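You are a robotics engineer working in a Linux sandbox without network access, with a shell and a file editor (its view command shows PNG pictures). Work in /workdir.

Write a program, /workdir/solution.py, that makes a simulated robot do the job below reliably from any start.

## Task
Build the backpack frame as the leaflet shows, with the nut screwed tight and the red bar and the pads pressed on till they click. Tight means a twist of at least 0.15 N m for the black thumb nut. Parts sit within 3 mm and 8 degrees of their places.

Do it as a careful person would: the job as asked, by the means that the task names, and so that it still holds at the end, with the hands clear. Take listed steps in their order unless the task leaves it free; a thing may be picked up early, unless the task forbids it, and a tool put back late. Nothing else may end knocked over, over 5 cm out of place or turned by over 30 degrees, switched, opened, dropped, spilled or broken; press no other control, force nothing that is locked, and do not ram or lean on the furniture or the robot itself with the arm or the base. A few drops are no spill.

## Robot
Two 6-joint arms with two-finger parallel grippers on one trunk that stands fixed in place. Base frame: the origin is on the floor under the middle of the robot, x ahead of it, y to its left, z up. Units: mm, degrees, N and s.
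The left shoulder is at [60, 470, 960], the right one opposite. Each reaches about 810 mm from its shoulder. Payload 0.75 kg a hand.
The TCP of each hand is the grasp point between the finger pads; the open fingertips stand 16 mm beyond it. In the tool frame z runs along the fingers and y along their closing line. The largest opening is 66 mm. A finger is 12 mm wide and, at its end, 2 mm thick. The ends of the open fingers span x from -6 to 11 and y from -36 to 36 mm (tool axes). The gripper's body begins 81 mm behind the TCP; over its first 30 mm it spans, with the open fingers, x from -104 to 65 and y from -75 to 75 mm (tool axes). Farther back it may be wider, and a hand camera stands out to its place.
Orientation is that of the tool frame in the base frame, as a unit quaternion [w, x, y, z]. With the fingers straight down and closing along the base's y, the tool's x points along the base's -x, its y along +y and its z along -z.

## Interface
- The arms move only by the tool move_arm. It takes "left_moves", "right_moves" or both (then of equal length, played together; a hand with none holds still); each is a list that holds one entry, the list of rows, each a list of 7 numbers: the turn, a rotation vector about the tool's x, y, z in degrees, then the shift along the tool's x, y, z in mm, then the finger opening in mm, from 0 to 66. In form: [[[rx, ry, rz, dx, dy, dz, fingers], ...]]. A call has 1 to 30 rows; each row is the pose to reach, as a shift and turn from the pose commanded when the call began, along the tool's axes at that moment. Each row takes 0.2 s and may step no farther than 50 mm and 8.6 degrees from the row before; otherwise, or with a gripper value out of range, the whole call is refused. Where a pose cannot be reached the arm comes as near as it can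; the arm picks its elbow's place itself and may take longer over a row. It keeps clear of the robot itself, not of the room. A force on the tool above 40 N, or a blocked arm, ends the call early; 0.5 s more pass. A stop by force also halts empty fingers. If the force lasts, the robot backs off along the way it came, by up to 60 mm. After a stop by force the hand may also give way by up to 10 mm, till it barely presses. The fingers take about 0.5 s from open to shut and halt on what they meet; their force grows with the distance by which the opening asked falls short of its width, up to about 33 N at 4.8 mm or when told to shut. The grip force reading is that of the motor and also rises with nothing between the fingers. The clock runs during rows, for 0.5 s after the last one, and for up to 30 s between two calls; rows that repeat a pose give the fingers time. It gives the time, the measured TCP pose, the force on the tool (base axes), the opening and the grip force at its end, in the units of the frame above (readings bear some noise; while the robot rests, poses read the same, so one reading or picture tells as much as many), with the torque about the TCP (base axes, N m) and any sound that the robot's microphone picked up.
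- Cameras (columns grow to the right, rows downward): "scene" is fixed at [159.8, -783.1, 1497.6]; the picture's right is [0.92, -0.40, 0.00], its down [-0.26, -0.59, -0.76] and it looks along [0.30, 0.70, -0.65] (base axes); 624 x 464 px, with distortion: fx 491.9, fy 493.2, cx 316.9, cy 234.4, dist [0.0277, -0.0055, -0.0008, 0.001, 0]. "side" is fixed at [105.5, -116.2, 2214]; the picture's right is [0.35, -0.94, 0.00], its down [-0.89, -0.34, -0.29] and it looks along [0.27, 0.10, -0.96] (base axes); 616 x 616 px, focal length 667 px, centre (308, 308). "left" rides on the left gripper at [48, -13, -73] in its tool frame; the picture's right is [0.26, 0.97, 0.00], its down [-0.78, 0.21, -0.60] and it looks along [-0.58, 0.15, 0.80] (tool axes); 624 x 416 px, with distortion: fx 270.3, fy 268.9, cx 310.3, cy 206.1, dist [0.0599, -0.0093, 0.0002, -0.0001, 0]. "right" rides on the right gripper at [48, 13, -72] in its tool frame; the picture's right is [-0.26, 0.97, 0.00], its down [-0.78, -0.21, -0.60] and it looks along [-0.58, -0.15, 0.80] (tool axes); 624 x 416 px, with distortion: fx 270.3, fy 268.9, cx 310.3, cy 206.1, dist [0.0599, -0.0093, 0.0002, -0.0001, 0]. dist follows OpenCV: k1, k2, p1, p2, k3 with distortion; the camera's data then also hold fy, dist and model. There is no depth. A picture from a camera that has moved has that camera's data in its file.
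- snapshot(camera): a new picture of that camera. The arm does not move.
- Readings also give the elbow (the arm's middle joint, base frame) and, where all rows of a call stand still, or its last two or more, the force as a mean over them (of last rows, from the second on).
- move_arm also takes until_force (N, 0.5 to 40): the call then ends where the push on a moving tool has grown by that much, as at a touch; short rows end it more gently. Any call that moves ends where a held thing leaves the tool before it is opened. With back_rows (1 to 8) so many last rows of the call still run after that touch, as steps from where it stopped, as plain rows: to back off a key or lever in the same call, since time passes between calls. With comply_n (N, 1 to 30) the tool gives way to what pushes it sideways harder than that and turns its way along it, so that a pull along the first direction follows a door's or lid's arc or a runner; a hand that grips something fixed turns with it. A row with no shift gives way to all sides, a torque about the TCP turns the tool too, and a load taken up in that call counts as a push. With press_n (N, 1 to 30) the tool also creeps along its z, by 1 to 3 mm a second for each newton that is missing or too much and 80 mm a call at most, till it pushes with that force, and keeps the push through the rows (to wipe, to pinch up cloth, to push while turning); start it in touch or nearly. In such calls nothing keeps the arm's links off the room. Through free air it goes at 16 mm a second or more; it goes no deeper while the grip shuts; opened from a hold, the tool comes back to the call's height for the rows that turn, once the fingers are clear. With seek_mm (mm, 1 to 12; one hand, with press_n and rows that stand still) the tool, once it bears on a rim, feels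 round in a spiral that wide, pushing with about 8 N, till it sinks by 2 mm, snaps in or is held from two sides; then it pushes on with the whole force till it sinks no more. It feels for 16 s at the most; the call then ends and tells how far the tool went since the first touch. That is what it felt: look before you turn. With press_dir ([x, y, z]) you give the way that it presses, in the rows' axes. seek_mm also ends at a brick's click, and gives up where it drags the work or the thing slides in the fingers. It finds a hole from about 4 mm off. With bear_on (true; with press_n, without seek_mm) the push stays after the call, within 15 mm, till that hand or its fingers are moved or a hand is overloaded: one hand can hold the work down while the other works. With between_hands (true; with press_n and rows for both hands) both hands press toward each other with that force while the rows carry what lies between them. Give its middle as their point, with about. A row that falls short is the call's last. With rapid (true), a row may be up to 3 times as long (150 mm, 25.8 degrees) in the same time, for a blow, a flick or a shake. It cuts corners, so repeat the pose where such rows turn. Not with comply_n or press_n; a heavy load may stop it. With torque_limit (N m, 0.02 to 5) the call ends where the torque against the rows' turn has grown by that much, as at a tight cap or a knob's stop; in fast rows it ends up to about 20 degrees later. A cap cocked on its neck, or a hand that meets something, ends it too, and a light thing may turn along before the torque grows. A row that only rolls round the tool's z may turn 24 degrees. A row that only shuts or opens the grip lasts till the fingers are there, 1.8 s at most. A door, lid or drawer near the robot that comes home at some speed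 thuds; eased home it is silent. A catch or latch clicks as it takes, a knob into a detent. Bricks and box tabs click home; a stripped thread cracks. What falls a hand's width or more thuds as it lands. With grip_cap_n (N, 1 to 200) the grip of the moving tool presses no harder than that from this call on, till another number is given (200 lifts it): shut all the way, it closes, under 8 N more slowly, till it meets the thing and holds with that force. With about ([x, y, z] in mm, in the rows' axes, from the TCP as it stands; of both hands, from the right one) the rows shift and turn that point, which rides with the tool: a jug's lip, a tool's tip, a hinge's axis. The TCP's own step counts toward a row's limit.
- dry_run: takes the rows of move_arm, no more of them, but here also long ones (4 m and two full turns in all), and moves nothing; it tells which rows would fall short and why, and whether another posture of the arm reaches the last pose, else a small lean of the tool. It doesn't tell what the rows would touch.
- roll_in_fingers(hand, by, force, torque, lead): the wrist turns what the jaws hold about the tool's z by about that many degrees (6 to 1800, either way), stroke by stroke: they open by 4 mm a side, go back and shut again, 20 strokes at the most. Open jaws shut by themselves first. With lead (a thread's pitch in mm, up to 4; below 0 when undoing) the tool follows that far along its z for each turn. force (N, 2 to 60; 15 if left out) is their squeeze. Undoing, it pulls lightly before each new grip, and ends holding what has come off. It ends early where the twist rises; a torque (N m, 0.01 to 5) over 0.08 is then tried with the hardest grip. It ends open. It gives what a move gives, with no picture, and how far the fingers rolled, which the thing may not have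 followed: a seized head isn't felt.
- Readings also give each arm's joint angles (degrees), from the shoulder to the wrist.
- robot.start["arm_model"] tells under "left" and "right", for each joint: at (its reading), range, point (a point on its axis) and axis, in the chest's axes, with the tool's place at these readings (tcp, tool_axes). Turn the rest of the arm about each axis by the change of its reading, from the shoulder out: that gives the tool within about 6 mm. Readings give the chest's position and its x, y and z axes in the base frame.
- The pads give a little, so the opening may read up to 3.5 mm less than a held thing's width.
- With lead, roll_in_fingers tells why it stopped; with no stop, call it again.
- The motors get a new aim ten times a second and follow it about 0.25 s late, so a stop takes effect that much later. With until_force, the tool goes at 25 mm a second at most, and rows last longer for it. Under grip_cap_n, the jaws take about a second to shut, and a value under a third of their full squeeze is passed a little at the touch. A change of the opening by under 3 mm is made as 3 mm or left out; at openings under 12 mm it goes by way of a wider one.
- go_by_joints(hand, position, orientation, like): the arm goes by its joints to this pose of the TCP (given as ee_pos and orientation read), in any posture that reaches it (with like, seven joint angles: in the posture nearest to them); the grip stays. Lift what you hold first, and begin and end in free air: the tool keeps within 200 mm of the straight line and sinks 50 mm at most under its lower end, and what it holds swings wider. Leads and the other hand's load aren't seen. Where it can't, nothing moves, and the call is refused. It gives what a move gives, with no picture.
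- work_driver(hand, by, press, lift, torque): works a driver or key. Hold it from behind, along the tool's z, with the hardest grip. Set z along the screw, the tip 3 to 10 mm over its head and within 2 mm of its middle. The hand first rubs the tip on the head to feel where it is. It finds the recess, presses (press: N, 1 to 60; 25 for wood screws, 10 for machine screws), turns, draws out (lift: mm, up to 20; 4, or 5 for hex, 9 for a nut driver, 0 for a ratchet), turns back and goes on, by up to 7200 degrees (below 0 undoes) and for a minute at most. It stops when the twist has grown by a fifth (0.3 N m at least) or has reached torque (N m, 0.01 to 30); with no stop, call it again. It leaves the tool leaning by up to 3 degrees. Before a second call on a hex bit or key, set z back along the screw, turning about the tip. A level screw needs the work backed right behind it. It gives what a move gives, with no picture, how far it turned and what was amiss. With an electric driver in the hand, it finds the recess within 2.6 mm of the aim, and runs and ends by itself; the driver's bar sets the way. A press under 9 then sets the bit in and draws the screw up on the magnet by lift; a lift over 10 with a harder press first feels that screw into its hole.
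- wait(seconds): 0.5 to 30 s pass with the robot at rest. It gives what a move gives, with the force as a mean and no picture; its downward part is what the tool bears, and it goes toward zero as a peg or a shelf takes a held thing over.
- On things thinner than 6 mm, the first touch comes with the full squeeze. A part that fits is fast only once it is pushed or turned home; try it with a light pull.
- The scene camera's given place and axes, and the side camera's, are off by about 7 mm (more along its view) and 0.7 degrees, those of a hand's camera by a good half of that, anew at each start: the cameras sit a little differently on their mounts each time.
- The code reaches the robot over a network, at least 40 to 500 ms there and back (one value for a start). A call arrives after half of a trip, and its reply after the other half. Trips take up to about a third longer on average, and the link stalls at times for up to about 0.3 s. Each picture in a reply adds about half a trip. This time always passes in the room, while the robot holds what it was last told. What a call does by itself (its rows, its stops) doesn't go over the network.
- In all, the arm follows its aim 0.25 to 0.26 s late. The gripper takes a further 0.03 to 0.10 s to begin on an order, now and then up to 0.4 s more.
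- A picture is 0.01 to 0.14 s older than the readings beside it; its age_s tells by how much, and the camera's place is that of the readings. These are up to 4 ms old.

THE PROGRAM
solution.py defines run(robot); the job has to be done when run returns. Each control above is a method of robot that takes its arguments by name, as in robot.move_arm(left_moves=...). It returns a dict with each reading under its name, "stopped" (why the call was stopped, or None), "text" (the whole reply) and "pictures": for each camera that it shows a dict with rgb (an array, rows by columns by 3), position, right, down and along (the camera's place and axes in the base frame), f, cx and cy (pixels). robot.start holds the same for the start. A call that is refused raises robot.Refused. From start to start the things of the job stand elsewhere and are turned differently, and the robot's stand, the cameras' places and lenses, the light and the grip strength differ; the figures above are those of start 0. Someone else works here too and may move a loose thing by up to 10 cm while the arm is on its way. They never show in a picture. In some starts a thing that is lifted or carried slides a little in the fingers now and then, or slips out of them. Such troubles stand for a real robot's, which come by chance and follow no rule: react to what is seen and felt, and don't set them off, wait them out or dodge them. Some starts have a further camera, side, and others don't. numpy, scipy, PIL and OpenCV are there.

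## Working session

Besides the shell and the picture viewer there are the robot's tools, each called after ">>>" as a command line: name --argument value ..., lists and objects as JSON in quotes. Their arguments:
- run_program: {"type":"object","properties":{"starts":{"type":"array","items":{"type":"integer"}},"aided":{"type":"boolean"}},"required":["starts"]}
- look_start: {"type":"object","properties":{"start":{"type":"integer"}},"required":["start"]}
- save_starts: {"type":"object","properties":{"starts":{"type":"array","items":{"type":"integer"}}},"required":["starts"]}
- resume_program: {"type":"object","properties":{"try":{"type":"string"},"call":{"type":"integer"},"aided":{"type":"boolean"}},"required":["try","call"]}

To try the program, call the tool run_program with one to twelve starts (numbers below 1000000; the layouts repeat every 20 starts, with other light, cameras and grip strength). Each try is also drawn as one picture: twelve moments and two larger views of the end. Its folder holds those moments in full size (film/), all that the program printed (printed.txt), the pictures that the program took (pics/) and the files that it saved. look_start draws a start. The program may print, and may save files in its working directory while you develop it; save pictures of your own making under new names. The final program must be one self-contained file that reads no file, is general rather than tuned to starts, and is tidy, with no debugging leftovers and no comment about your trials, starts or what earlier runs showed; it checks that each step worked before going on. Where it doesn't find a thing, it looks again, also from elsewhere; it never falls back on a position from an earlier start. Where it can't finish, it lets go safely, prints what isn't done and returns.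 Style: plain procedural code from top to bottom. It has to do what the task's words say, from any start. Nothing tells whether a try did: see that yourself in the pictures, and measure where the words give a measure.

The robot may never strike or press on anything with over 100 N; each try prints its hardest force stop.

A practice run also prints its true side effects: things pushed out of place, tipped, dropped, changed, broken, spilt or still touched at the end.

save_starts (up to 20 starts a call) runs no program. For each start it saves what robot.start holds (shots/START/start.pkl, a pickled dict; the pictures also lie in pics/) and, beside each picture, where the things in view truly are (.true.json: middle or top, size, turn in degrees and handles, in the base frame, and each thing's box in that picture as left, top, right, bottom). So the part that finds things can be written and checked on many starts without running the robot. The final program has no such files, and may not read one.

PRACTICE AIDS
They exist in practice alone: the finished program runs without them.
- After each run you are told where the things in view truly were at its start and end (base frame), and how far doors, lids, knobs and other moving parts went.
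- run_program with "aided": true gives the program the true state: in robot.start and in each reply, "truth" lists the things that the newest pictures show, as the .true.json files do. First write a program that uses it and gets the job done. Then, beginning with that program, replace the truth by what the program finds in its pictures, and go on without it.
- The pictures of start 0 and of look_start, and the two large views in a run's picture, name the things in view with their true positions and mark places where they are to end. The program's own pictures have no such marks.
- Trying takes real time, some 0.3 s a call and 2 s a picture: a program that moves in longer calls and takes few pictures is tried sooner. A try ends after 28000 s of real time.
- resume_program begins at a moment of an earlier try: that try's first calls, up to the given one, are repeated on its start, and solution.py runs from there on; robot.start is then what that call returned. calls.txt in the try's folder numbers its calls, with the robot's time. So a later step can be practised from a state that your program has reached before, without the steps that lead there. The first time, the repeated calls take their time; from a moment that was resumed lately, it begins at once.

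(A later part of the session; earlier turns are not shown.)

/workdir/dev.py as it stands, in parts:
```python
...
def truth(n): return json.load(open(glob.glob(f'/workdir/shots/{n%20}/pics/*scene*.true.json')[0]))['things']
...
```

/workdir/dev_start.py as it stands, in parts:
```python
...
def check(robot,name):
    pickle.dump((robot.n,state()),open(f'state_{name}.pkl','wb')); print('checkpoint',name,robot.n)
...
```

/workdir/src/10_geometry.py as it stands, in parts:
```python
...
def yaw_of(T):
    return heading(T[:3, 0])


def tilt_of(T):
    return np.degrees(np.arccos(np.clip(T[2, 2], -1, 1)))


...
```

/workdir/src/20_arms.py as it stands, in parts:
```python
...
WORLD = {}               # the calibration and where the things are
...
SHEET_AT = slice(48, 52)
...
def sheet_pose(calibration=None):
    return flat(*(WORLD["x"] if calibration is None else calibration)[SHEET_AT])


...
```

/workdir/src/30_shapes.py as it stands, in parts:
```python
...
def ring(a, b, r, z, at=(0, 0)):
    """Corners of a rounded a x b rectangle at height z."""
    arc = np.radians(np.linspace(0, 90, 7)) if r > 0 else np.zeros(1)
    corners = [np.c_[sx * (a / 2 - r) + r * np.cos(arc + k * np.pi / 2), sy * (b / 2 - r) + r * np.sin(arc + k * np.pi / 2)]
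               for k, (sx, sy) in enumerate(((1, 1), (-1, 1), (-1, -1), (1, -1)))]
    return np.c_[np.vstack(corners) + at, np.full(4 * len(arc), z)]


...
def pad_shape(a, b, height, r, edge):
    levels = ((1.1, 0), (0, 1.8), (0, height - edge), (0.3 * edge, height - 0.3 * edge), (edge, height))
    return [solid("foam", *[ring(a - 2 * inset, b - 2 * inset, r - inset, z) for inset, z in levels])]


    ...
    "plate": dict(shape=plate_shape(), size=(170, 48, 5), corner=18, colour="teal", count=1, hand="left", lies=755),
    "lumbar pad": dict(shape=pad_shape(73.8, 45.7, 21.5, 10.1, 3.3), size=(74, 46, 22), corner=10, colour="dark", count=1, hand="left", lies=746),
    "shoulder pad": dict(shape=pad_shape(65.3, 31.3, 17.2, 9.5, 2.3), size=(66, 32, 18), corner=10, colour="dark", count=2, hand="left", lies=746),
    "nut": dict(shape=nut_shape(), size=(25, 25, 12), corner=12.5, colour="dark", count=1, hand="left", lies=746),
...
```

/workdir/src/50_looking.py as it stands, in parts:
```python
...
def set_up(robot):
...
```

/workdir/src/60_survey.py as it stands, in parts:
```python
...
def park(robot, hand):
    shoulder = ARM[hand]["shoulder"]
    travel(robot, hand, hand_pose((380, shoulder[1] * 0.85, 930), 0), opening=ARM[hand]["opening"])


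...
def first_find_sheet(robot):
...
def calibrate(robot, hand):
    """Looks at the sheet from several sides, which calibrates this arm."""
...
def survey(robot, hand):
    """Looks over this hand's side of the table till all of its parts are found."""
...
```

```bash
cd /workdir && cat src/45_maps.py src/50_looking.py
```

```text
# ---------------------------------------------------------------- the table seen from above

CELL, MAP_CORNER, MAP_SIZE = 2.0, np.array([200.0, -760.0]), (350, 760)
MAP_XY = np.stack(np.meshgrid(*map(np.arange, MAP_SIZE), indexing="ij"), -1) * CELL + MAP_CORNER
MAT_HUE = (-0.37, -0.18)     # log(red / green) and log(blue / green) where the sheet is grey


def hues(colour):
    light = np.log(cv2.GaussianBlur(colour, (0, 0), 0.8) + 0.01)
    return light[..., 0] - light[..., 1], light[..., 2] - light[..., 1]


def white_balance(view):
    a, b = hues(view["colour"])
    mat = (np.abs(a - MAT_HUE[0]) < 0.2) & (np.abs(b - MAT_HUE[1]) < 0.15) & (view["colour"].mean(2) > 0.25)
    if mat.sum() < 2000:
        return np.ones(3)
    return np.exp([MAT_HUE[0] - np.median(a[mat]), 0, MAT_HUE[1] - np.median(b[mat])])


def classes(view):
    """For each colour, a picture that is 1 where it shows."""
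    if "classes" not in view:
        a, b = hues(view["colour"])
        mat = (a > -0.6) & (a < -0.16) & (b > -0.35) & (b < -0.04)
        wood = (a > 0.08) & (a < 0.34) & (b > -0.46) & (b < -0.15)
        light = view["colour"].mean(2)
        ground = light[(mat | wood) & ~view["hidden"]]
        light = light / (np.percentile(ground, 65) if len(ground) > 3000 else 0.6)
        grey = np.hypot(a - 0.01, b - 0.02) < 0.15
        copper = cv2.morphologyEx(np.uint8((a > 0.1) & (a < 0.75) & (b < -0.5)), cv2.MORPH_CLOSE, np.ones((7, 7)))
        view["classes"] = dict(mat=mat, wood=wood & (light > 0.5), sheet=grey & (light > 1.05), copper=copper, red=(a > 0.6) & (b > -0.25),
                               teal=(a < -0.6) & (b > -0.12), dark=grey & (light < 1.05) | (light < 0.33) & (np.abs(a) < 0.5) & ~mat)
    return view["classes"]


def from_above(view, colour, z):
    """The map of one colour on the level z: 1 or 0 where this view shows it, nan elsewhere."""
    if z not in view.setdefault("levels", {}):
        view["levels"][z] = in_sight(view, apply(inv(camera(view)), np.dstack([MAP_XY, np.full(MAP_SIZE, z)])))[1:]
    seen, pixels = view["levels"][z]
    return np.where(seen, np.float32(classes(view)[colour][pixels]), np.float32("nan"))


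def footprint(kind, T, grow=0.0):
    a, b, _ = kind["size"]
    return apply(T, ring(a + 2 * grow, b + 2 * grow, max(kind["corner"] + grow, 0), 0))[:, :2]


def painted(outlines):
    """A map that is set inside the convex outlines."""
    image = np.zeros(MAP_SIZE, np.uint8)
    for points in outlines:
        cells = np.round((np.asarray(points)[:, :2] - MAP_CORNER) / CELL)[:, ::-1].astype(np.int32)
        cv2.fillConvexPoly(image, cv2.convexHull(cells), 1)
    return image > 0


def at_cells(image, xy):
    cells = np.clip(np.round((xy - MAP_CORNER) / CELL).astype(int), 0, np.subtract(MAP_SIZE, 1))
    return image[cells[..., 0], cells[..., 1]]


def likely_places(views, kind, taken, count):
    """Flat poses at which a kind's footprint best matches its colour, away from the outlines taken."""
    a, b, height = kind["size"]
    levels = [kind["lies"] + height * share for share in ((0.3, 0.7) if height > 10 else (0.8,))]
    stack = np.array([from_above(view, kind["colour"], z) for view in views for z in levels])
    seen = np.isfinite(stack).sum(0)
    shown = np.where(seen > 0, np.nansum(stack, 0) > 0.7 * seen, 0.3)
    shown = np.float32(np.where(painted(taken), 0, shown))
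    reach = int(np.hypot(a, b) / 2 / CELL) + 8
    x, y = np.mgrid[-reach:reach + 1, -reach:reach + 1] * CELL
    best, best_yaw = np.full(MAP_SIZE, -1.0), np.zeros(MAP_SIZE)
    for yaw in np.arange(0, 180, 180 if a == b else np.clip(np.degrees(0.5 * b / a), 2, 8)):
        c, s, r = np.cos(np.radians(yaw)), np.sin(np.radians(yaw)), kind["corner"]
        out = np.hypot(np.maximum(np.abs(c * x + s * y) - a / 2 + r, 0), np.maximum(np.abs(c * y - s * x) - b / 2 + r, 0)) - r
        inside, around = out <= 0, (out > 3) & (out < 11)
        score = cv2.filter2D(shown, -1, np.float32(inside / inside.sum() - around / around.sum()))
        best, best_yaw = np.maximum(score, best), np.where(score > best, yaw, best_yaw)
    places = []
    while len(places) < count and best.max() > 0.4:
        cell = np.unravel_index(best.argmax(), MAP_SIZE)
        places.append(flat(*MAP_XY[cell], kind["lies"], best_yaw[cell]))
        best[painted([footprint(kind, places[-1], -0.2 * b)])] = -1
    return places


# ---------------------------------------------------------------- cameras and calibration

def set_up(robot):
    start = robot.start
    WORLD.update(x=np.zeros(52), P=spread_of(*ARM_SPREAD, *ARM_SPREAD, 0, 0, 1, 0), parts=[], views=[])
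    for hand in HANDS:
        shoulder = np.round(start["chest position"]) + start["arm_model"][hand]["point"][1]
        ARM[hand] = dict(shoulder=shoulder, opening=66.0, lost=True, way=np.zeros(6), holds=None)
    note(start)
    for hand in HANDS:
        arm, view = ARM[hand], view_of(start["pictures"][hand])
        arm["mount"] = arm["told mount"] = inv(forward(hand, arm["read"])) @ view["told"]
        arm["gains"] = white_balance(view)
        find_mount(hand, start["pictures"][hand])


def find_mount(hand, picture):
    """Finds the camera's place on the hand from the open fingers in its picture."""
    arm = ARM[hand]
    tips = [solid("dark", finger(arm["width"], s, -20), unseen=lambda E: E[:, :, 2].max(1) < 0) for s in (-1, 1)]
    told = inv(arm["told mount"])
    found = fit(view_of(picture), tips, told, carried(spread_of(3.5, 3.5, 7, 0.4, 0.4, 0.4), told), tries=5)
    if found and found["met"] > arm.get("mount met", 20):
        arm.update({"mount": inv(found["T"]), "mount met": found["met"]})


def view_from(hand, picture):
    arm = ARM[hand]
    view = view_of(picture, arm["gains"])
    view.update(hand=hand, q=joints(hand, view["told"] @ inv(arm["told mount"])))
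    view["hidden"] |= hidden_by_fingers(view, arm["mount"], arm["width"])
    return view


def look(robot, hand):
    view = view_from(hand, robot.snapshot(camera=hand)["pictures"][hand])
    ARM[hand]["read"] = view["q"]
    return view


def camera(view, calibration=None):
    return true_pose(view["hand"], view["q"], calibration) @ mount(view["hand"], calibration)


def doubt_sheet(shift, angle):
    """The sheet may have slid by about so much."""
    WORLD["P"][SHEET_AT, SHEET_AT] += spread_of(shift, shift, 0.05, angle)


def fit_sheet(view):
    """Fits the sheet where the calibration expects it, without adopting the result."""
    x = WORLD["x"]
    T = inv(camera(view)) @ sheet_pose()
    J = np.zeros((6, 52))
    for k in np.r_[arm_slice(view["hand"]), SHEET_AT]:
        d = x + 0.001 * np.eye(52)[k]
        J[:, k] = untwist(inv(T) @ inv(camera(view, d)) @ sheet_pose(d)) / 0.001
    spread = J @ WORLD["P"] @ J.T + carried(spread_of(0.25, 0.25, 0.25, 0.08, 0.08, 0.08), T)
    found = fit(view, SHEET["shape"], T, spread, in_the_way(view), tries=3)
    return found and dict(found, gain=WORLD["P"] @ J.T @ np.linalg.inv(spread), before=spread)


def adopt_sheet(found):
    """A Kalman step on both the arm's calibration and the sheet's place."""
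    if not found or found["share"] < 0.6 or found["met"] < 30:
        return False
    WORLD["x"] += found["gain"] @ found["x"]
    WORLD["P"] -= found["gain"] @ (found["before"] - found["spread"]) @ found["gain"].T
    WORLD["P"] = (WORLD["P"] + WORLD["P"].T) / 2
    return True


def place_of(part):
    if part["state"] == "held":
        return tool(part["hand"]) @ part["pose"]
    return sheet_pose() @ part["pose"] if part["state"] == "fitted" else part["pose"]


def in_the_way(view, but=SHEET):
    """The other things that may hide an outline, in the camera's frame."""
    things = [(part["shape"], place_of(part)) for part in WORLD["parts"] if part is not but]
    if but is not SHEET:
        things.append((SHEET["shape"], sheet_pose()))
    return [(shape, inv(camera(view)) @ T) for shape, T in things]


def fit_part(view, part, tries=2):
    T = inv(camera(view)) @ place_of(part)
    own = part["state"] == "held" and part["hand"] == view["hand"]
    spread = part["spread"] + carried(spread_of(0.4, 0.4, 0.4, 0.12, 0.12, 0.12), T) * (0.01 if own else 1)
    found = fit(view, part["shape"], T, spread, in_the_way(view, part), tries)
    return found and dict(found, gain=part["spread"] @ np.linalg.inv(spread), before=spread)


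def adopt_part(part, found, share=0.6):
    if not found or found["share"] < share or found["met"] < 8:
        return False
    part["pose"] = part["pose"] @ twist(found["gain"] @ found["x"])
    part["spread"] = part["spread"] - found["gain"] @ (found["before"] - found["spread"]) @ found["gain"].T
    part["spread"] += spread_of(0.3, 0.3, 0.3, 0.6, 0.6, 0.3)
    return True


def coverage(view, kind, T):
    """The share of a thing's rim that a view shows."""
    a, b, height = kind["size"]
    t = np.linspace(-0.5, 0.5, 7)[:, None]
    rim = np.vstack([t * (a, 0, 0) + (0, s * b / 2, height) for s in (-1, 1)] + [t * (0, b, 0) + (s * a / 2, 0, height) for s in (-1, 1)])
    return in_sight(view, apply(inv(camera(view)) @ T, rim))[1].mean()


def find_sheet(view):
    """Searches a whole view for the sheet, either way round."""
    x, P, found = WORLD["x"].copy(), WORLD["P"].copy(), []
    for T in likely_places([view], SHEET, [], 3):
        for yaw in (yaw_of(T), yaw_of(T) + 180):
            WORLD.update(x=np.r_[x[:48], T[0, 3], T[1, 3], x[50] or 743, wrap(yaw)], P=P.copy())
            doubt_sheet(15, 5)
            f = fit_sheet(view)
            if f and f["share"] > 0.8 and f["met"] > 70:
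                found.append((f, WORLD["x"], WORLD["P"]))
    f, WORLD["x"], WORLD["P"] = max(found, key=lambda c: c[0]["met"], default=(None, x, P))
    return adopt_sheet(f)


def find_parts(views, names):
    """Searches the views for the parts of these kinds that are still missing."""
    for name, kind in KINDS.items():
        missing = kind["count"] - sum(part["name"] == name for part in WORLD["parts"])
        if name not in names or not missing:
            continue
        taken = [footprint(part, place_of(part), 2) for part in WORLD["parts"] if part["colour"] == kind["colour"]]
        if kind["colour"] == "dark":
            taken += [apply(sheet_pose(), piece["V"]) for piece in SHEET["shape"][1:]]
        found = []
        for T in likely_places(views, kind, taken, missing + 3):
            ways = [confirmed(views, name, T @ flat(0, 0, 0, yaw)) for yaw in ((0, 180) if name == "bar" else (0,))]
            found += sorted(filter(None, ways), key=lambda part: -part["score"])[:1]
        for part in sorted(found, key=lambda part: -part["score"]):
            beside = [other for other in WORLD["parts"] if np.linalg.norm(place_of(other)[:3, 3] - part["pose"][:3, 3]) < 16]
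            if missing and not beside:
                WORLD["parts"].append(part)
                missing -= 1


def confirmed(views, name, T):
    """A loose part near T if its outline shows there in the best views, else None."""
    kind = KINDS[name]
    pitch = np.degrees(8 / kind["size"][0])
    roll = 1e-3 if name == "stay" else np.degrees(6 / kind["size"][1])
    part = dict(kind, name=name, state="loose", pose=T, spread=spread_of(4, 4, 4, roll, pitch, 1e-3 if name == "nut" else pitch))
    shares = []
    for view in sorted(views, key=lambda view: -coverage(view, kind, T))[:3]:
        if coverage(view, kind, T) > (0.35 if shares else 0.55):
            found = fit_part(view, part, tries=3)
            adopt_part(part, found)
            shares.append(found["share"] if found else 0)
    part["score"] = np.mean(shares) if shares else 0
    print('      cand', name, T[:2, 3], round(yaw_of(T)), np.array(shares), part["pose"][:3, 3], round(tilt_of(part["pose"])))
    return part if part["score"] > 0.72 else None
```

```bash
cd /workdir && cat src/60_survey.py; echo ------; cat mk.sh; echo ------; cat dev_start.py; echo ------; cat dev.py; echo ------; cat ll.py; echo -----; cat exp.py
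```

```text
# ---------------------------------------------------------------- getting about and looking round

CLEAR = 825.0     # the height at which empty fingers pass over everything on the table


def travel(robot, hand, goal, clear=CLEAR, opening=None):
    """Up, across and down to goal."""
    now = tool(hand)
    if np.linalg.norm((goal - now)[:2, 3]) > 15 or miss_of(hand, goal)[2] > 10:
        if now[2, 3] < clear - 3:
            move(robot, hand, raised(now, clear - now[2, 3]), 15)
        if goal[2, 3] < clear - 3:
            move(robot, hand, raised(goal, clear - goal[2, 3]), opening=opening)
    return move(robot, hand, goal, 25 if goal[2, 3] > clear - 3 else 12, opening)


def bearing(hand, p):
    return heading(np.subtract(p[:2], ARM[hand]["shoulder"][:2]))


def vantage(hand, target, distance, yaw, lean=0):
    """A pose from which the camera sees target just beyond the fingertips, leaning out as far as the reach needs."""
    for out in range(lean, 61, 5):
        T = hand_pose((0, 0, 0), yaw, out, bearing(hand, target))
        T[:3, 3] = target - T[:3, :3] @ (48 - 0.25 * distance, 0, distance - 73)
        T[:3, 3] = np.maximum(T[:3, 3], (290, -np.inf, CLEAR - 10 + max(out - 25, 0)))
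        if slack(hand, T) > 1:
            return T
    return None


def look_at(robot, hand, target, distance, yaw, lean=0):
    """A view of target with open fingers, or None if the arm has no place for it."""
    T = vantage(hand, np.asarray(target, float), distance, yaw, lean)
    if T is None:
        return None
    travel(robot, hand, T, opening=66)
    return look(robot, hand)


def park(robot, hand):
    shoulder = ARM[hand]["shoulder"]
    travel(robot, hand, hand_pose((380, shoulder[1] * 0.85, 930), 0), opening=ARM[hand]["opening"])


def see_sheet(view):
    """Updates the sheet from a view; if it is not where it was, searches the whole view."""
    return view is not None and (adopt_sheet(fit_sheet(view)) or find_sheet(view))


def first_find_sheet(robot):
    for hand in ("right", "left"):
        if find_sheet(view_from(hand, robot.start["pictures"][hand])):
            return
    for x, y in ((500, 0), (500, -150), (500, 150), (400, 0), (600, 0)):
        view = look_at(robot, "right", (x, y, 743), 330, 10)
        if view and find_sheet(view):
            return
    raise Trouble("the frame sheet was not found")


def calibrate(robot, hand):
    """Looks at the sheet from several sides, which calibrates this arm."""
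    side = 1 if hand == "left" else -1
    good = 0
    for k, (along, across, distance, yaw, lean) in enumerate((
            (40, -30, 290, 45, 0), (20, -90, 230, -10, 0), (60, 0, 170, -65, 5), (0, 20, 190, 20, 25), (80, -20, 160, 95, 0),
            (0, 0, 260, -30, 10), (40, 0, 220, 60, 15))):
        target = apply(sheet_pose(), (0, 0, 0)) + (across, side * along, 0)
        view = look_at(robot, hand, target, distance, bearing(hand, target) + side * yaw, lean)
        if view and k == 0:
            find_mount(hand, view)
        if see_sheet(view):
            WORLD["views"].append(view)
            good += 1
        if good == 5:
            return
    if good < 3:
        raise Trouble(f"the {hand} camera does not make out the frame sheet")


def lacking(names):
    return [name for name in names if sum(part["name"] == name for part in WORLD["parts"]) < KINDS[name]["count"]]


def survey(robot, hand):
    """Looks over this hand's side of the table till all of its parts are found."""
    names = [name for name in KINDS if KINDS[name]["hand"] == hand]
    side, middle = 1 if hand == "left" else -1, sheet_pose()[:3, 3]
    rounds = (((90, 290, 0), (-30, 290, 0), (-150, 290, 0), (-80, 400, 70)), ((-120, 150, -60), (-120, 450, 60), (60, 200, -70), (60, 430, 40)),
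              ((-130, 0, -30), (0, 0, 0), (130, 100, 0), (0, 300, -90), (-160, 300, 90)))
    views = []
    for spots in rounds:
        for x, y, yaw in spots:
            views += filter(None, [look_at(robot, hand, middle + (x, side * y, 0), 290, side * yaw)])
        find_parts(views, names)
        if not lacking(names):
            WORLD["views"] += views
            return
    raise Trouble("not found: " + ", ".join(lacking(names)))


------
#!/bin/bash
# usage: mk.sh [exp.py [state.pkl]]
cat src/*.py > solution.py
if [ -n "$2" ]; then python - "$2" >> solution.py <<'P'
import pickle,sys,zlib,base64
n,s=pickle.load(open(sys.argv[1],'rb')); print('CALL0=%d\nSTATE=%r'%(n,base64.b64encode(zlib.compress(s)))); print('resume at call',n,file=sys.stderr)
P
fi
if [ -n "$1" ]; then cat dev_start.py $1 >> solution.py; fi
python -m py_compile solution.py
------
import pickle, time, base64, zlib, traceback
np.set_printoptions(suppress=True,linewidth=170,precision=2,floatmode='fixed',sign=' ')
class Rec:
    def __init__(s,robot): s.r=robot; s.start=robot.start; s.Refused=robot.Refused; s.log=[]; s.n=globals().get('CALL0',0); s.truth=None
    def __getattr__(s,name):
        def f(**k):
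            rep=getattr(s.r,name)(**k); s.n+=1
            if rep.get('truth') and name=='snapshot': s.truth=rep['truth']
            s.log.append((s.n,name,k,dict(rep),state(False) if name=='snapshot' else None))
            if name!='snapshot':
                x=[l for l in rep['text'].split('\n') if not l.startswith(('left_','right_','chest','t:','left joints','right joints')) and l.strip()]
                if x or rep.get('stopped'): print('   <',s.n,name,rep.get('stopped'),x)
            return rep
        return f
def state(full=True):
    W={k:v for k,v in WORLD.items() if k!='views'}
    return pickle.dumps((W if full else {k:W[k] for k in('x','P','parts') if k in W},ARM))
def check(robot,name):
    pickle.dump((robot.n,state()),open(f'state_{name}.pkl','wb')); print('checkpoint',name,robot.n)
def restore(robot):
    W,A=pickle.loads(zlib.decompress(base64.b64decode(STATE))); WORLD.update(W); ARM.update(A); WORLD['views']=[]
    for p in WORLD['parts']: p.update(KINDS[p['name']])
def run(robot):
    robot=Rec(robot)
    try: main(robot)
    except Exception: print(traceback.format_exc())
    finally: pickle.dump(robot.log,open('log.pkl','wb'))
------
import glob,pickle,sys,time,ll,json
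for f in sorted(glob.glob('/workdir/src/*.py')): exec(compile(open(f).read(),f,'exec'))
np.set_printoptions(suppress=True,linewidth=180,precision=2,floatmode='fixed',sign=' ')
class Stub: pass
def boot(n):
    r=Stub(); r.start=pickle.load(open(f'/workdir/shots/{n%20}/start.pkl','rb')); set_up(r); return r
def draw(view,res,im=None,k=1):
    if im is None: im=cv2.resize((255*(view['rgb']/255.)**0.7).astype(np.uint8),None,fx=k,fy=k,interpolation=cv2.INTER_CUBIC)
    if res is None: return im
    o=res['o']; uv=project(view,apply(res['T'],o['P']))
    for p,r,q in zip(uv,res['r'],res['q']):
        c=(0,255,0) if abs(r)<1 and q>.3 else (255,0,0)
        cv2.circle(im,(int((p[0]+.5)*k*8-4),int((p[1]+.5)*k*8-4)),int(5+2*k),c,-1,cv2.LINE_AA,3)
    return im
def truth(n): return json.load(open(glob.glob(f'/workdir/shots/{n%20}/pics/*scene*.true.json')[0]))['things']
def replay(run):
    """views of a recorded run, with the final calibration"""
    L=pickle.load(open(f'/workdir/runs/{run}/log.pkl','rb')); V=[]
    for n,name,k,rep,st in L:
        if name=='snapshot':
            W,A=pickle.loads(st); WORLD.update(W); ARM.update(A); v=view_from(k['camera'],rep['pictures'][k['camera']]); v['n']=n; v['state']=st; v['truth']=rep.get('truth'); V.append(v)
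    return V
def at(v):
    W,A=pickle.loads(v['state']); WORLD.update(W); ARM.update(A); ARM[v['hand']]['read']=v['q']
def bright(v): return (255*np.clip(v['rgb']/np.percentile(v['rgb'],99.5),0,1)**.8).astype(np.uint8)
------
import pickle,sys,cv2,numpy as np
def load(run): return pickle.load(open(f'runs/{run}/log.pkl','rb'))
def pics(run):
    out={}; last=None
    for tag,r,c in load(run):
        if 'snap' in tag:
            cam=tag.split('_')[1]
            k=tag[5:]
            while k in out: k+='+'
            out[k]=dict(r['pictures'][cam],read=last,cam=cam,truth=r.get('truth'))
        else: last=r
    return out
def show(ims,out='v/a.png',cols=2,scale=1.0,labels=None):
    ims=[cv2.resize(i,None,fx=scale,fy=scale,interpolation=cv2.INTER_AREA if scale<1 else cv2.INTER_CUBIC) for i in ims]
    h=max(i.shape[0] for i in ims); w=max(i.shape[1] for i in ims); rows=(len(ims)+cols-1)//cols
    M=np.zeros((rows*h,cols*w,3),np.uint8)
    for k,i in enumerate(ims):
        i=np.ascontiguousarray(i)
        if labels: cv2.putText(i,str(labels[k]),(3,14),0,0.5,(255,255,0),1)
        M[k//cols*h:k//cols*h+i.shape[0],k%cols*w:k%cols*w+i.shape[1]]=i
    cv2.imwrite(out,M[...,::-1])
-----
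def main(robot):
    set_up(robot); first_find_sheet(robot); print(WORLD['x'][SHEET_AT])
    park(robot,'left')
    calibrate(robot,'right'); print(WORLD['x'][SHEET_AT])
    survey(robot,'right'); park(robot,'right')
    calibrate(robot,'left'); print(WORLD['x'][SHEET_AT])
    survey(robot,'left')
    for p in WORLD['parts']: print(p['name'],p['pose'][:3,3],round(yaw_of(p['pose'])),round(tilt_of(p['pose'])),round(p['score'],2))
    print(WORLD['x'][:24],WORLD['x'][24:48],sep='\n')
    check(robot,'surveyed')
```

View /workdir/start0/pics/000_side.png

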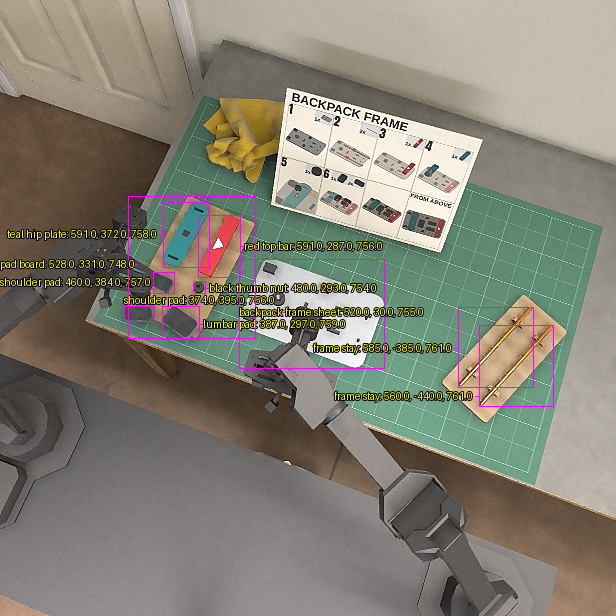

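View /workdir/start0/pics/000_scene.png

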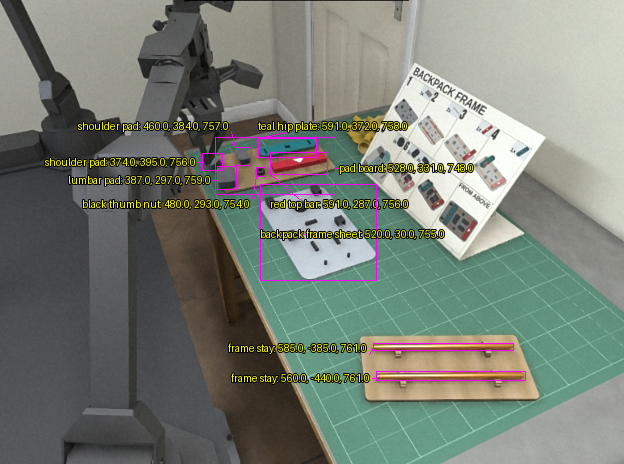

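```bash
cd /workdir && ls runs runs/009_start18 && python - <<'P'
exec(open('dev.py').read())
for t in truth(18): print(t)
P
tail -30 runs/009_start18/printed.txt
```

```text
runs:
002_start9
003_start0
004_start10
005_start2
005_start3
005_start6
006_start3
007_start3
008_start3
009_start18
009_start8

runs/009_start18:
calls.txt
film
film.png
log.pkl
pics
printed.txt
solution.py
state_surveyed.pkl
{'name': 'frame stay', 'centre': [491.0, -273.0, 761.0], 'size': [10.0, 10.0, 250.0], 'yaw': 106.0, 'tilt': 90, 'foot_top_z': [755.0, 767.0], 'box': [441, 293, 487, 388]}
{'name': 'frame stay', 'centre': [507.0, -331.0, 761.0], 'size': [10.0, 10.0, 250.0], 'yaw': 106.0, 'tilt': 90, 'foot_top_z': [755.0, 767.0], 'box': [469, 305, 513, 402]}
{'name': 'teal hip plate', 'centre': [580.0, 450.0, 758.0], 'size': [48.0, 170.0, 5.0], 'yaw': -90.0, 'tilt': 0, 'foot_top_z': [756.0, 761.0], 'box': [240, 127, 294, 165]}
{'name': 'red top bar', 'centre': [585.0, 365.0, 756.0], 'size': [34.0, 156.0, 16.0], 'yaw': -90.0, 'tilt': 0, 'foot_top_z': [748.0, 764.0], 'box': [265, 142, 315, 181]}
{'name': 'black thumb nut', 'centre': [471.0, 309.0, 752.0], 'size': [26.0, 24.0, 12.0], 'yaw': 166.0, 'tilt': 30, 'foot_top_z': [739.0, 764.0], 'box': [268, 192, 279, 203]}
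{'name': 'shoulder pad', 'centre': [448.0, 453.0, 757.0], 'size': [66.0, 32.0, 18.0], 'yaw': -90.0, 'tilt': 0, 'foot_top_z': [748.0, 766.0], 'box': [218, 161, 241, 181]}
{'name': 'shoulder pad', 'centre': [385.0, 453.0, 757.0], 'size': [66.0, 32.0, 18.0], 'yaw': -90.0, 'tilt': 0, 'foot_top_z': [748.0, 766.0], 'box': [199, 173, 223, 194]}
{'name': 'lumbar pad', 'centre': [382.0, 297.0, 756.0], 'size': [46.0, 74.0, 22.0], 'yaw': 171.0, 'tilt': 8, 'foot_top_z': [740.0, 773.0], 'box': [236, 203, 265, 234]}
{'name': 'pad board', 'centre': [520.0, 405.0, 748.0], 'size': [180.0, 310.0, 16.0], 'yaw': -90.0, 'tilt': 0, 'foot_top_z': [740.0, 756.0], 'box': [196, 124, 327, 221]}
{'name': 'backpack frame sheet', 'centre': [520.0, 130.0, 755.0], 'size': [300.0, 180.0, 31.0], 'yaw': -90.0, 'tilt': 0, 'foot_top_z': [740.0, 771.0], 'box': [273, 179, 405, 284]}
{'name': 'stay board', 'centre': [499.0, -303.0, 750.0], 'size': [130.0, 290.0, 20.0], 'yaw': -74.0, 'tilt': 0, 'foot_top_z': [740.0, 760.0], 'box': [423, 286, 528, 420]}
      cand bar [ 510.00  366.00] 180 [ 0.34  0.34  0.74] [ 512.63  365.87  748.39] 2
      cand plate [ 578.00  452.00] 0 [ 1.00  1.00  1.00] [ 576.47  450.77  756.90] 1
      cand lumbar pad [ 380.00  296.00] 80 [ 0.64] [ 379.21  297.92  742.92] 6
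      cand lumbar pad [ 444.00  456.00] 112 [ 0.24  0.30  0.21] [ 444.00  456.00  746.00] 0
      cand lumbar pad [ 382.00  454.00] 112 [ 0.26  0.39] [ 382.00  454.00  746.00] 0
      cand lumbar pad [ 394.00  462.00] 88 [ 0.43  0.55] [ 394.00  462.00  746.00] 0
      cand shoulder pad [ 446.00  454.00] 88 [ 0.99  0.97  0.96] [ 446.48  454.76  744.35] 3
      cand shoulder pad [ 384.00  454.00] 96 [ 0.93  0.55] [ 386.31  454.83  746.83] 12
      cand shoulder pad [ 384.00  294.00] 72 [ 0.43] [ 384.00  294.00  746.00] 0
      cand shoulder pad [ 374.00  300.00] 80 [ 0.44] [ 374.00  300.00  746.00] 0
      cand shoulder pad [ 436.00  458.00] 64 [ 0.32  0.22  0.53] [ 436.00  458.00  746.00] 0
      cand nut [ 468.00  310.00] 0 [ 0.99] [ 467.66  311.70  744.78] 27
      cand nut [ 334.00  594.00] 0 [ 0.24  0.13] [ 334.00  594.00  746.00] 0
      cand nut [ 586.00  592.00] 0 [ 0.17  0.18] [ 586.00  592.00  746.00] 0
      cand nut [ 612.00  592.00] 0 [ 0.16  0.18] [ 612.00  592.00  746.00] 0
      cand lumbar pad [ 380.00  296.00] 80 [ 0.86  0.62] [ 379.86  296.58  739.65] 5
      cand lumbar pad [ 290.00  238.00] 32 [ 0.12] [ 290.00  238.00  746.00] 0
      cand lumbar pad [ 208.00  176.00] 48 [] [ 208.00  176.00  746.00] 0
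      cand lumbar pad [ 366.00  300.00] 112 [ 0.24  0.20] [ 366.00  300.00  746.00] 0
stay [ 490.20 -276.99  756.32] 15 0 1.0
stay [ 505.59 -334.41  757.08] 15 1 0.99
bar [ 580.42  366.19  749.33] 0 0 0.96
plate [ 576.47  450.77  756.90] 0 1 1.0
shoulder pad [ 446.48  454.76  744.35] 90 3 0.97
shoulder pad [ 386.31  454.83  746.83] 91 12 0.74
nut [ 467.66  311.70  744.78] 1 27 0.99
lumbar pad [ 379.86  296.58  739.65] 80 5 0.74
[-0.04  0.20 -0.58 -0.01  2.03  4.41  0.00 -0.01  0.02 -0.05  0.16  0.00  0.96  1.88 -0.86  0.08  0.03  0.00  0.08 -0.70  0.02  0.12 -0.02  0.03]
[-1.00 -0.48 -0.39  3.33  1.32 -2.48  0.00  0.02  0.09  0.09  0.21  0.00  0.57 -2.05 -1.04  0.11  0.17  0.00  0.05 -0.21  0.03  0.02 -0.00 -0.02]
checkpoint surveyed 49
```

```bash
cd /workdir && python - <<'P'
import re
def sub(f,a,b):
    s=open(f).read(); assert a in s,(f,a); open(f,'w').write(s.replace(a,b))
sub('src/30_shapes.py','levels = ((1.1, 0), (0, 1.8),','levels = ((1.9, 0), (0, 2.8),')
sub('src/30_shapes.py','pad_shape(73.8, 45.7, 21.5, 10.1, 3.3)','pad_shape(73.8, 46.0, 21.6, 10.0, 3.4)')
sub('src/30_shapes.py','pad_shape(65.3, 31.3, 17.2, 9.5, 2.3)','pad_shape(65.3, 31.3, 17.4, 9.5, 2.3)')
sub('src/50_looking.py','''    pitch = np.degrees(8 / kind["size"][0])
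    roll = 1e-3 if name == "stay" else np.degrees(6 / kind["size"][1])
''','''    pitch = np.degrees(9 / kind["size"][0])
    roll = 1e-3 if name == "stay" else np.degrees(7 / kind["size"][1])
''')
sub('src/50_looking.py','''        if kind["colour"] == "dark":
            taken''','''        taken += [ring(1000, 1000, 0, 0, sheet_pose()[:2, 3] + (0, 1070 * side)) for side in (-1, 1)]
        if kind["colour"] == "dark":
            taken''')
sub('src/60_survey.py','rounds = (((90, 290, 0), (-30, 290, 0), (-150, 290, 0), (-80, 400, 70)), ((-120, 150, -60), (-120, 450, 60), (60, 200, -70), (60, 430, 40)),',
 'rounds = (((60, 290, 0), (-40, 290, 0), (-150, 290, 0), (-60, 330, -70)), ((-120, 150, -60), (-100, 420, 0), (60, 200, -70), (60, 430, 40)),')
P
cat > exp.py <<'P'
def main(robot):
    set_up(robot); first_find_sheet(robot); print(WORLD['x'][SHEET_AT])
    park(robot,'left')
    calibrate(robot,'right'); print(WORLD['x'][SHEET_AT])
    survey(robot,'right'); park(robot,'right')
    calibrate(robot,'left'); print(WORLD['x'][SHEET_AT])
    survey(robot,'left')
    for p in WORLD['parts']: print(p['name'],p['pose'][:3,3],round(yaw_of(p['pose'])),round(tilt_of(p['pose'])),round(p['score'],2))
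    print(WORLD['x'][:24],WORLD['x'][24:48],sep='\n')
    check(robot,'surveyed')
P
./mk.sh exp.py; python - <<'P'
exec(open('/workdir/dev.py').read())
for n in range(20):
    T=truth(n); s=[t for t in T if 'sheet' in t['name']][0]['centre']
    print(n,s[:2],' '.join(f"{t['name'].split()[-2][:3] if 'pad' in t['name'] else t['name'].split()[-1][:4]}({t['centre'][0]-s[0]:.0f},{t['centre'][1]-s[1]:.0f},{t['yaw']:.0f},t{t['tilt']})" for t in T if 'sheet' not in t['name'] and 'stay' not in t['name'] and 'board' not in t['name']))
P
```

```text
0 [520.0, 30.0] plat(71,342,-94,t0) bar(71,257,-94,t0) nut(-40,263,68,t0) sho(-60,354,-94,t0) sho(-146,365,106,t19) lum(-133,267,-14,t0)
1 [520.0, 30.0] plat(60,320,-90,t0) bar(65,235,-90,t0) nut(-133,118,-114,t0) sho(-72,323,-90,t0) sho(-138,394,-1,t0) lum(-157,188,67,t15)
2 [470.0, 30.0] plat(71,333,-94,t0) bar(71,248,-94,t0) nut(-66,249,-3,t0) sho(-61,344,-94,t0) sho(-124,348,-94,t0) lum(-149,228,-106,t0)
3 [520.0, 30.0] plat(78,343,-89,t0) bar(85,258,-89,t0) nut(-24,221,126,t0) sho(-54,343,-89,t0) sho(-117,342,-89,t0) lum(-100,247,1,t0)
4 [520.0, -20.0] plat(60,320,-90,t0) bar(65,235,-90,t0) nut(-52,213,90,t0) sho(-71,355,113,t0) sho(-165,380,-53,t9) lum(-147,162,-175,t8)
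5 [570.0, 80.0] plat(60,320,-90,t0) bar(65,235,-90,t0) nut(-52,213,90,t0) sho(-72,323,-90,t0) sho(-142,316,-22,t0) lum(-120,228,0,t0)
6 [520.0, 80.0] plat(60,320,-90,t0) bar(76,246,77,t0) nut(-59,257,-48,t0) sho(-72,323,-90,t0) sho(-143,290,-23,t0) lum(-139,203,175,t0)Traceback (most recent call last):
  File "<stdin>", line 4, in <module>
  File "<stdin>", line 4, in <genexpr>
KeyError: 'yaw'
```

```bash
cd /workdir && python - <<'P'
exec(open('/workdir/dev.py').read())
for n in range(20):
    T=truth(n); s=[t for t in T if 'sheet' in t['name']][0]['centre']
    print(n,s[:2],' '.join(f"{t['name'].split()[-2][:3] if 'pad' in t['name'] else t['name'].split()[-1][:4]}({t['centre'][0]-s[0]:.0f},{t['centre'][1]-s[1]:.0f},{t.get('yaw',0):.0f},t{t.get('tilt',0)})" for t in T if 'sheet' not in t['name'] and 'stay' not in t['name'] and 'board' not in t['name']), [(t['centre'][0]-s[0],t['centre'][1]-s[1],t['yaw']) for t in T if t['name']=='stay board'])
P
```

```text
0 [520.0, 30.0] plat(71,342,-94,t0) bar(71,257,-94,t0) nut(-40,263,68,t0) sho(-60,354,-94,t0) sho(-146,365,106,t19) lum(-133,267,-14,t0) []
1 [520.0, 30.0] plat(60,320,-90,t0) bar(65,235,-90,t0) nut(-133,118,-114,t0) sho(-72,323,-90,t0) sho(-138,394,-1,t0) lum(-157,188,67,t15) []
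2 [470.0, 30.0] plat(71,333,-94,t0) bar(71,248,-94,t0) nut(-66,249,-3,t0) sho(-61,344,-94,t0) sho(-124,348,-94,t0) lum(-149,228,-106,t0) []
3 [520.0, 30.0] plat(78,343,-89,t0) bar(85,258,-89,t0) nut(-24,221,126,t0) sho(-54,343,-89,t0) sho(-117,342,-89,t0) lum(-100,247,1,t0) []
4 [520.0, -20.0] plat(60,320,-90,t0) bar(65,235,-90,t0) nut(-52,213,90,t0) sho(-71,355,113,t0) sho(-165,380,-53,t9) lum(-147,162,-175,t8) []
5 [570.0, 80.0] plat(60,320,-90,t0) bar(65,235,-90,t0) nut(-52,213,90,t0) sho(-72,323,-90,t0) sho(-142,316,-22,t0) lum(-120,228,0,t0) []
6 [520.0, 80.0] plat(60,320,-90,t0) bar(76,246,77,t0) nut(-59,257,-48,t0) sho(-72,323,-90,t0) sho(-143,290,-23,t0) lum(-139,203,175,t0) [(43.0, -407.0, -73.0)]
7 [470.0, -20.0] plat(60,320,-90,t0) bar(65,235,-90,t0) nut(-52,213,90,t0) sho(-72,323,-90,t0) sho(-164,395,45,t0) lum(-120,228,0,t0) lini(356,307,0,t0) []
8 [570.0, 80.0] plat(60,320,-90,t0) bar(65,235,-90,t0) nut(-52,213,90,t0) sho(-72,323,-90,t0) sho(-159,391,101,t8) lum(-143,192,96,t0) [(-19.0, -390.0, -102.0)]
9 [470.0, 30.0] plat(62,330,-89,t0) bar(68,245,-89,t0) nut(-30,175,-180,t0) sho(-70,331,-89,t0) sho(-151,301,177,t0) lum(-152,188,142,t10) leaf(287,-63,-91,t0) [(41.0, -396.0, -79.0)]
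10 [470.0, 30.0] plat(60,320,-90,t0) bar(77,214,95,t0) nut(-57,256,-169,t0) sho(-72,323,-90,t0) sho(-164,313,174,t11) lum(-140,224,74,t0) []
11 [470.0, 80.0] plat(60,320,-90,t0) bar(53,185,92,t0) nut(-16,253,166,t0) sho(-65,311,93,t0) sho(-132,399,-21,t0) lum(-138,222,-63,t0) []
12 [470.0, 30.0] plat(60,320,-90,t0) bar(65,235,-90,t0) nut(-52,213,90,t0) sho(-66,346,-115,t0) sho(-148,149,-42,t0) lum(-160,241,83,t11) leaf(285,-72,-88,t0) []
13 [520.0, -20.0] plat(60,320,-90,t0) bar(64,205,-73,t0) nut(-60,234,-97,t0) sho(-72,323,-90,t0) sho(-127,370,-73,t13) lum(-144,201,-100,t0) []
14 [570.0, 30.0] plat(60,320,-90,t0) bar(-46,253,92,t0) nut(56,181,82,t36) sho(-72,323,-90,t0) sho(-73,402,-15,t0) lum(-153,180,-105,t17) []
15 [520.0, 130.0] plat(68,341,-91,t0) bar(72,256,-91,t0) nut(-13,201,-142,t31) sho(-64,346,-91,t0) sho(-143,337,163,t0) lum(-113,251,-1,t0) [(18.0, -444.0, -114.0)]
16 [470.0, 30.0] plat(60,320,-90,t0) bar(65,235,-90,t0) nut(6,189,-75,t0) sho(-72,323,-90,t0) sho(-167,338,-62,t13) lum(-100,214,17,t0) leaf(281,-98,-85,t0) []
17 [520.0, 30.0] plat(65,344,-92,t0) bar(67,259,-92,t0) nut(28,212,78,t0) sho(-66,352,-92,t0) sho(-138,153,-178,t0) lum(-147,374,-168,t0) []
18 [520.0, 130.0] plat(60,320,-90,t0) bar(65,235,-90,t0) nut(-49,179,166,t30) sho(-72,323,-90,t0) sho(-135,323,-90,t0) lum(-138,167,171,t8) [(-21.0, -433.0, -74.0)]
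19 [520.0, 80.0] plat(60,320,-90,t0) bar(65,235,-90,t0) nut(-52,213,90,t0) sho(-72,323,-90,t0) sho(-126,404,12,t0) lum(-120,228,0,t0) []
```

>>> run_program --starts '[15,8]' --aided true

```text
start 15: the program ran to its end; ended at 70 s after 41 calls; force stops 0; side effects: none; picture: runs/010_start15/film.png
truly, at the start (base frame, mm): frame stay middle [551.0, -286.0, 761.0], turned 66.0 degrees; frame stay middle [526.0, -340.0, 761.0], turned 66.0 degrees; teal hip plate middle [588.0, 471.0, 758.0], turned -91.0 degrees; red top bar middle [592.0, 386.0, 756.0], turned -91.0 degrees; black thumb nut middle [507.0, 331.0, 752.0], turned -142.0 degrees; shoulder pad middle [456.0, 476.0, 757.0], turned -91.0 degrees; shoulder pad middle [377.0, 467.0, 757.0], turned 163.0 degrees; lumbar pad middle [407.0, 381.0, 759.0], turned -1.0 degrees; backpack frame sheet middle [520.0, 130.0, 755.0], turned -90.0 degrees; pad board middle [528.0, 427.0, 748.0], turned -91.0 degrees; stay board middle [538.0, -314.0, 750.0], turned -114.0 degrees
truly, at the end (base frame, mm): frame stay middle [551.0, -286.0, 761.0], turned 66.0 degrees; frame stay middle [526.0, -340.0, 761.0], turned 66.0 degrees; teal hip plate middle [588.0, 471.0, 758.0], turned -91.0 degrees; red top bar middle [592.0, 386.0, 756.0], turned -91.0 degrees; black thumb nut middle [507.0, 331.0, 752.0], turned -142.0 degrees; shoulder pad middle [456.0, 476.0, 757.0], turned -91.0 degrees; shoulder pad middle [377.0, 467.0, 757.0], turned 163.0 degrees; lumbar pad middle [407.0, 381.0, 759.0], turned -1.0 degrees; pad board middle [528.0, 427.0, 748.0], turned -91.0 degrees; stay board middle [538.0, -314.0, 750.0], turned -114.0 degrees; teal cord lock barrel middle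 [660.0, -595.0, 764.0], turned -90.0 degrees; backpack frame sheet middle [520.0, 130.0, 755.0], turned -90.0 degrees; red cord lock barrel middle [720.0, -595.0, 764.0], turned -90.0 degrees; barrel block middle [720.0, -595.0, 746.0], turned -90.0 degrees
 550.00 -288.00] 156 [ 0.98  0.97  1.00] [ 550.97 -289.64  753.57] 0
      cand stay [ 486.00 -326.00] 156 [] [ 486.00 -326.00  756.00] 0
      cand stay [ 554.00 -352.00] 156 [] [ 554.00 -352.00  756.00] 0
      cand stay [ 560.00 -296.00] 154 [ 0.91  0.95  0.90] [ 558.21 -293.17  751.91] 0
[519.62 128.69 743.11 -90.03]
      cand bar [ 596.00  386.00] 0 [ 0.97  0.99  0.99] [ 592.74  385.54  747.97] 1
      cand bar [ 596.00  386.00] 180 [ 0.80  0.74  0.79] [ 590.76  385.63  748.38] 1
      cand bar [ 522.00  386.00] 0 [ 0.31  0.33  0.38] [ 522.00  386.00  747.00] 0
      cand bar [ 522.00  386.00] 180 [ 0.33  0.34  0.39] [ 522.00  386.00  747.00] 0
      cand plate [ 590.00  470.00] 176 [ 0.99  0.99  1.00] [ 588.87  470.56  755.40] 0
      cand lumbar pad [ 408.00  380.00] 88 [ 0.97  1.00  0.98] [ 408.33  380.41  746.92] 2
      cand lumbar pad [ 374.00  462.00] 160 [ 0.40  0.71] [ 375.52  470.94  743.28] 13
      cand lumbar pad [ 458.00  474.00] 112 [ 0.28  0.35  0.47] [ 458.00  474.00  746.00] 0
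      cand lumbar pad [ 280.00  348.00] 40 [ 0.34] [ 280.00  348.00  746.00] 0
      cand shoulder pad [ 378.00  466.00] 160 [ 0.73  0.71  0.50] [ 378.24  467.69  747.97] 10
      cand shoulder pad [ 458.00  476.00] 88 [ 0.99  0.82  0.71] [ 460.25  477.00  742.56] 9
      cand shoulder pad [ 294.00  354.00] 104 [ 0.20] [ 294.00  354.00  746.00] 0
      cand shoulder pad [ 278.00  358.00] 40 [ 0.26] [ 278.00  358.00  746.00] 0
      cand shoulder pad [ 892.00 -162.00] 160 [ 0.78] [ 892.01 -162.97  748.12] 5
      cand nut [ 506.00  330.00] 0 [ 0.66  0.69  0.87] [ 507.35  331.47  745.34] 11
      cand nut [ 398.00  460.00] 0 [ 0.27  0.30  0.48] [ 398.00  460.00  746.00] 0
      cand nut [ 706.00 -434.00] 0 [] [ 706.00 -434.00  746.00] 0
      cand nut [ 362.00  478.00] 0 [ 0.25] [ 362.00  478.00  746.00] 0
stay [ 550.97 -289.64  753.57] 155 0 0.98
stay [ 525.15 -344.24  753.84] 155 0 0.98
bar [ 592.74  385.54  747.97] -1 1 0.98
plate [ 588.87  470.56  755.40] 179 0 0.99
lumbar pad [ 408.33  380.41  746.92] 89 2 0.98
shoulder pad [ 460.25  477.00  742.56] 89 9 0.84
shoulder pad [ 892.01 -162.97  748.12] 159 5 0.78
nut [ 507.35  331.47  745.34] 0 11 0.74
[-1.15  0.35 -0.32  3.01 -0.25  2.00  0.00 -0.02  0.04  0.09  0.24  0.00 -0.13 -0.55 -0.75  0.14 -0.03  0.00  0.46 -0.70  0.00 -0.04 -0.02  0.01]
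[ 0.32  0.14 -0.15 -1.43  0.58 -0.35  0.00 -0.00 -0.02  0.11  0.01  0.00  0.02  0.68  0.32 -0.01  0.19  0.00  0.00 -0.28 -0.02 -0.04  0.08 -0.00]
checkpoint surveyed 41

start 8: the program ran to its end; ended at 86 s after 42 calls; force stops 0; side effects: none; picture: runs/010_start8/film.png
truly, at the start (base frame, mm): frame stay middle [558.0, -279.0, 761.0], turned 78.0 degrees; frame stay middle [545.0, -338.0, 761.0], turned 78.0 degrees; teal hip plate middle [630.0, 400.0, 758.0], turned -90.0 degrees; red top bar middle [635.0, 315.0, 756.0], turned -90.0 degrees; black thumb nut middle [518.0, 293.0, 754.0], turned 90.0 degrees; shoulder pad middle [498.0, 403.0, 757.0], turned -90.0 degrees; shoulder pad middle [411.0, 471.0, 753.0], turned 101.0 degrees; lumbar pad middle [427.0, 272.0, 759.0], turned 96.0 degrees; backpack frame sheet middle [570.0, 80.0, 755.0], turned -90.0 degrees; pad board middle [570.0, 355.0, 748.0], turned -90.0 degrees; stay board middle [551.0, -310.0, 750.0], turned -102.0 degrees
truly, at the end (base frame, mm): frame stay middle [558.0, -279.0, 761.0], turned 78.0 degrees; frame stay middle [545.0, -338.0, 761.0], turned 78.0 degrees; teal hip plate middle [630.0, 400.0, 758.0], turned -90.0 degrees; red top bar middle [635.0, 315.0, 756.0], turned -90.0 degrees; black thumb nut middle [518.0, 293.0, 754.0], turned 90.0 degrees; shoulder pad middle [498.0, 403.0, 757.0], turned -90.0 degrees; shoulder pad middle [411.0, 471.0, 753.0], turned 101.0 degrees; lumbar pad middle [427.0, 272.0, 759.0], turned 96.0 degrees; pad board middle [570.0, 355.0, 748.0], turned -90.0 degrees; stay board middle [551.0, -310.0, 750.0], turned -102.0 degrees; backpack frame sheet middle [570.0, 80.0, 755.0], turned -90.0 degrees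; teal cord lock barrel middle [710.0, -645.0, 764.0], turned -90.0 degrees
   cand stay [ 540.00 -336.00] 168 [ 0.98  1.00  1.00] [ 541.31 -337.45  755.46] 0
      cand stay [ 514.00 -266.00] 166 [ 0.73  0.77  0.99] [ 512.57 -269.82  754.90] 0
      cand stay [ 502.00 -324.00] 166 [ 0.73  0.95  0.97] [ 502.45 -329.00  756.22] 0
      cand stay [ 542.00 -280.00] 168 [ 0.89  0.91  0.99] [ 543.14 -276.52  754.32] 0
[575.84  71.27 743.57 -91.09]
      cand bar [ 642.00  306.00] 0 [ 0.99  0.87  0.89] [ 640.50  305.65  745.36] 3
      cand bar [ 642.00  306.00] 180 [ 0.81  0.77  0.75] [ 640.36  305.59  745.29] 3
      cand bar [ 568.00  306.00] 0 [ 0.36  0.26  0.37] [ 568.00  306.00  747.00] 0
      cand bar [ 568.00  306.00] 180 [ 0.38  0.26  0.36] [ 568.00  306.00  747.00] 0
      cand plate [ 636.00  394.00] 176 [ 1.00  1.00  1.00] [ 637.30  391.71  755.04] 1
      cand lumbar pad [ 434.00  264.00] 8 [ 0.92] [ 432.48  265.16  745.77] 2
      cand lumbar pad [ 504.00  398.00] 112 [ 0.22  0.32  0.26] [ 504.00  398.00  746.00] 0
      cand lumbar pad [ 424.00  460.00] 112 [ 0.45] [ 424.00  460.00  746.00] 0
      cand lumbar pad [ 344.00  316.00] 104 [ 0.14] [ 344.00  316.00  746.00] 0
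      cand shoulder pad [ 418.00  464.00] 104 [ 0.93] [ 418.34  463.03  746.05] 8
      cand shoulder pad [ 506.00  396.00] 88 [ 1.00  1.00  0.88] [ 506.30  396.58  744.12] 4
      cand shoulder pad [ 764.00 -252.00] 120 [ 0.73] [ 760.43 -253.47  746.36] 7
      cand shoulder pad [ 350.00  324.00] 104 [ 0.11] [ 350.00  324.00  746.00] 0
      cand shoulder pad [ 496.00  400.00] 112 [ 0.91  1.00  0.92] [ 505.84  396.62  744.63] 4
      cand nut [898.00 -38.00] 0 [ 0.54] [898.00 -38.00 746.00] 0
      cand nut [ 794.00  106.00] 0 [ 0.60] [ 794.00  106.00  746.00] 0
      cand nut [ 898.00 -128.00] 0 [ 0.37] [ 898.00 -128.00  746.00] 0
      cand nut [ 898.00 -200.00] 0 [ 0.77] [ 898.00 -200.00  746.00] 0
stay [ 553.71 -278.66  755.42] 168 0 1.0
stay [ 541.31 -337.45  755.46] 168 0 0.99
bar [ 640.50  305.65  745.36] -1 3 0.91
plate [ 637.30  391.71  755.04] 179 1 1.0
lumbar pad [ 432.48  265.16  745.77] 5 2 0.92
shoulder pad [ 506.30  396.58  744.12] 89 4 0.96
shoulder pad [ 418.34  463.03  746.05] 101 8 0.93
nut [ 898.00 -200.00  746.00] 0 0 0.77
[ 0.59  0.13 -0.66 -3.54 -1.94 -6.02  0.00 -0.01  0.00  0.10 -0.22  0.00 -1.12 -0.65 -2.61 -0.40  0.18  0.00 -0.19  0.84  0.08 -0.19  0.21 -0.04]
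[-0.13  0.26 -0.68 -3.14  2.00  1.90  0.00  0.03 -0.02  0.24  0.19  0.00  0.28  1.72  0.33 -0.19 -0.16  0.00  0.19  0.29 -0.01 -0.12  0.10  0.01]
checkpoint surveyed 42
```

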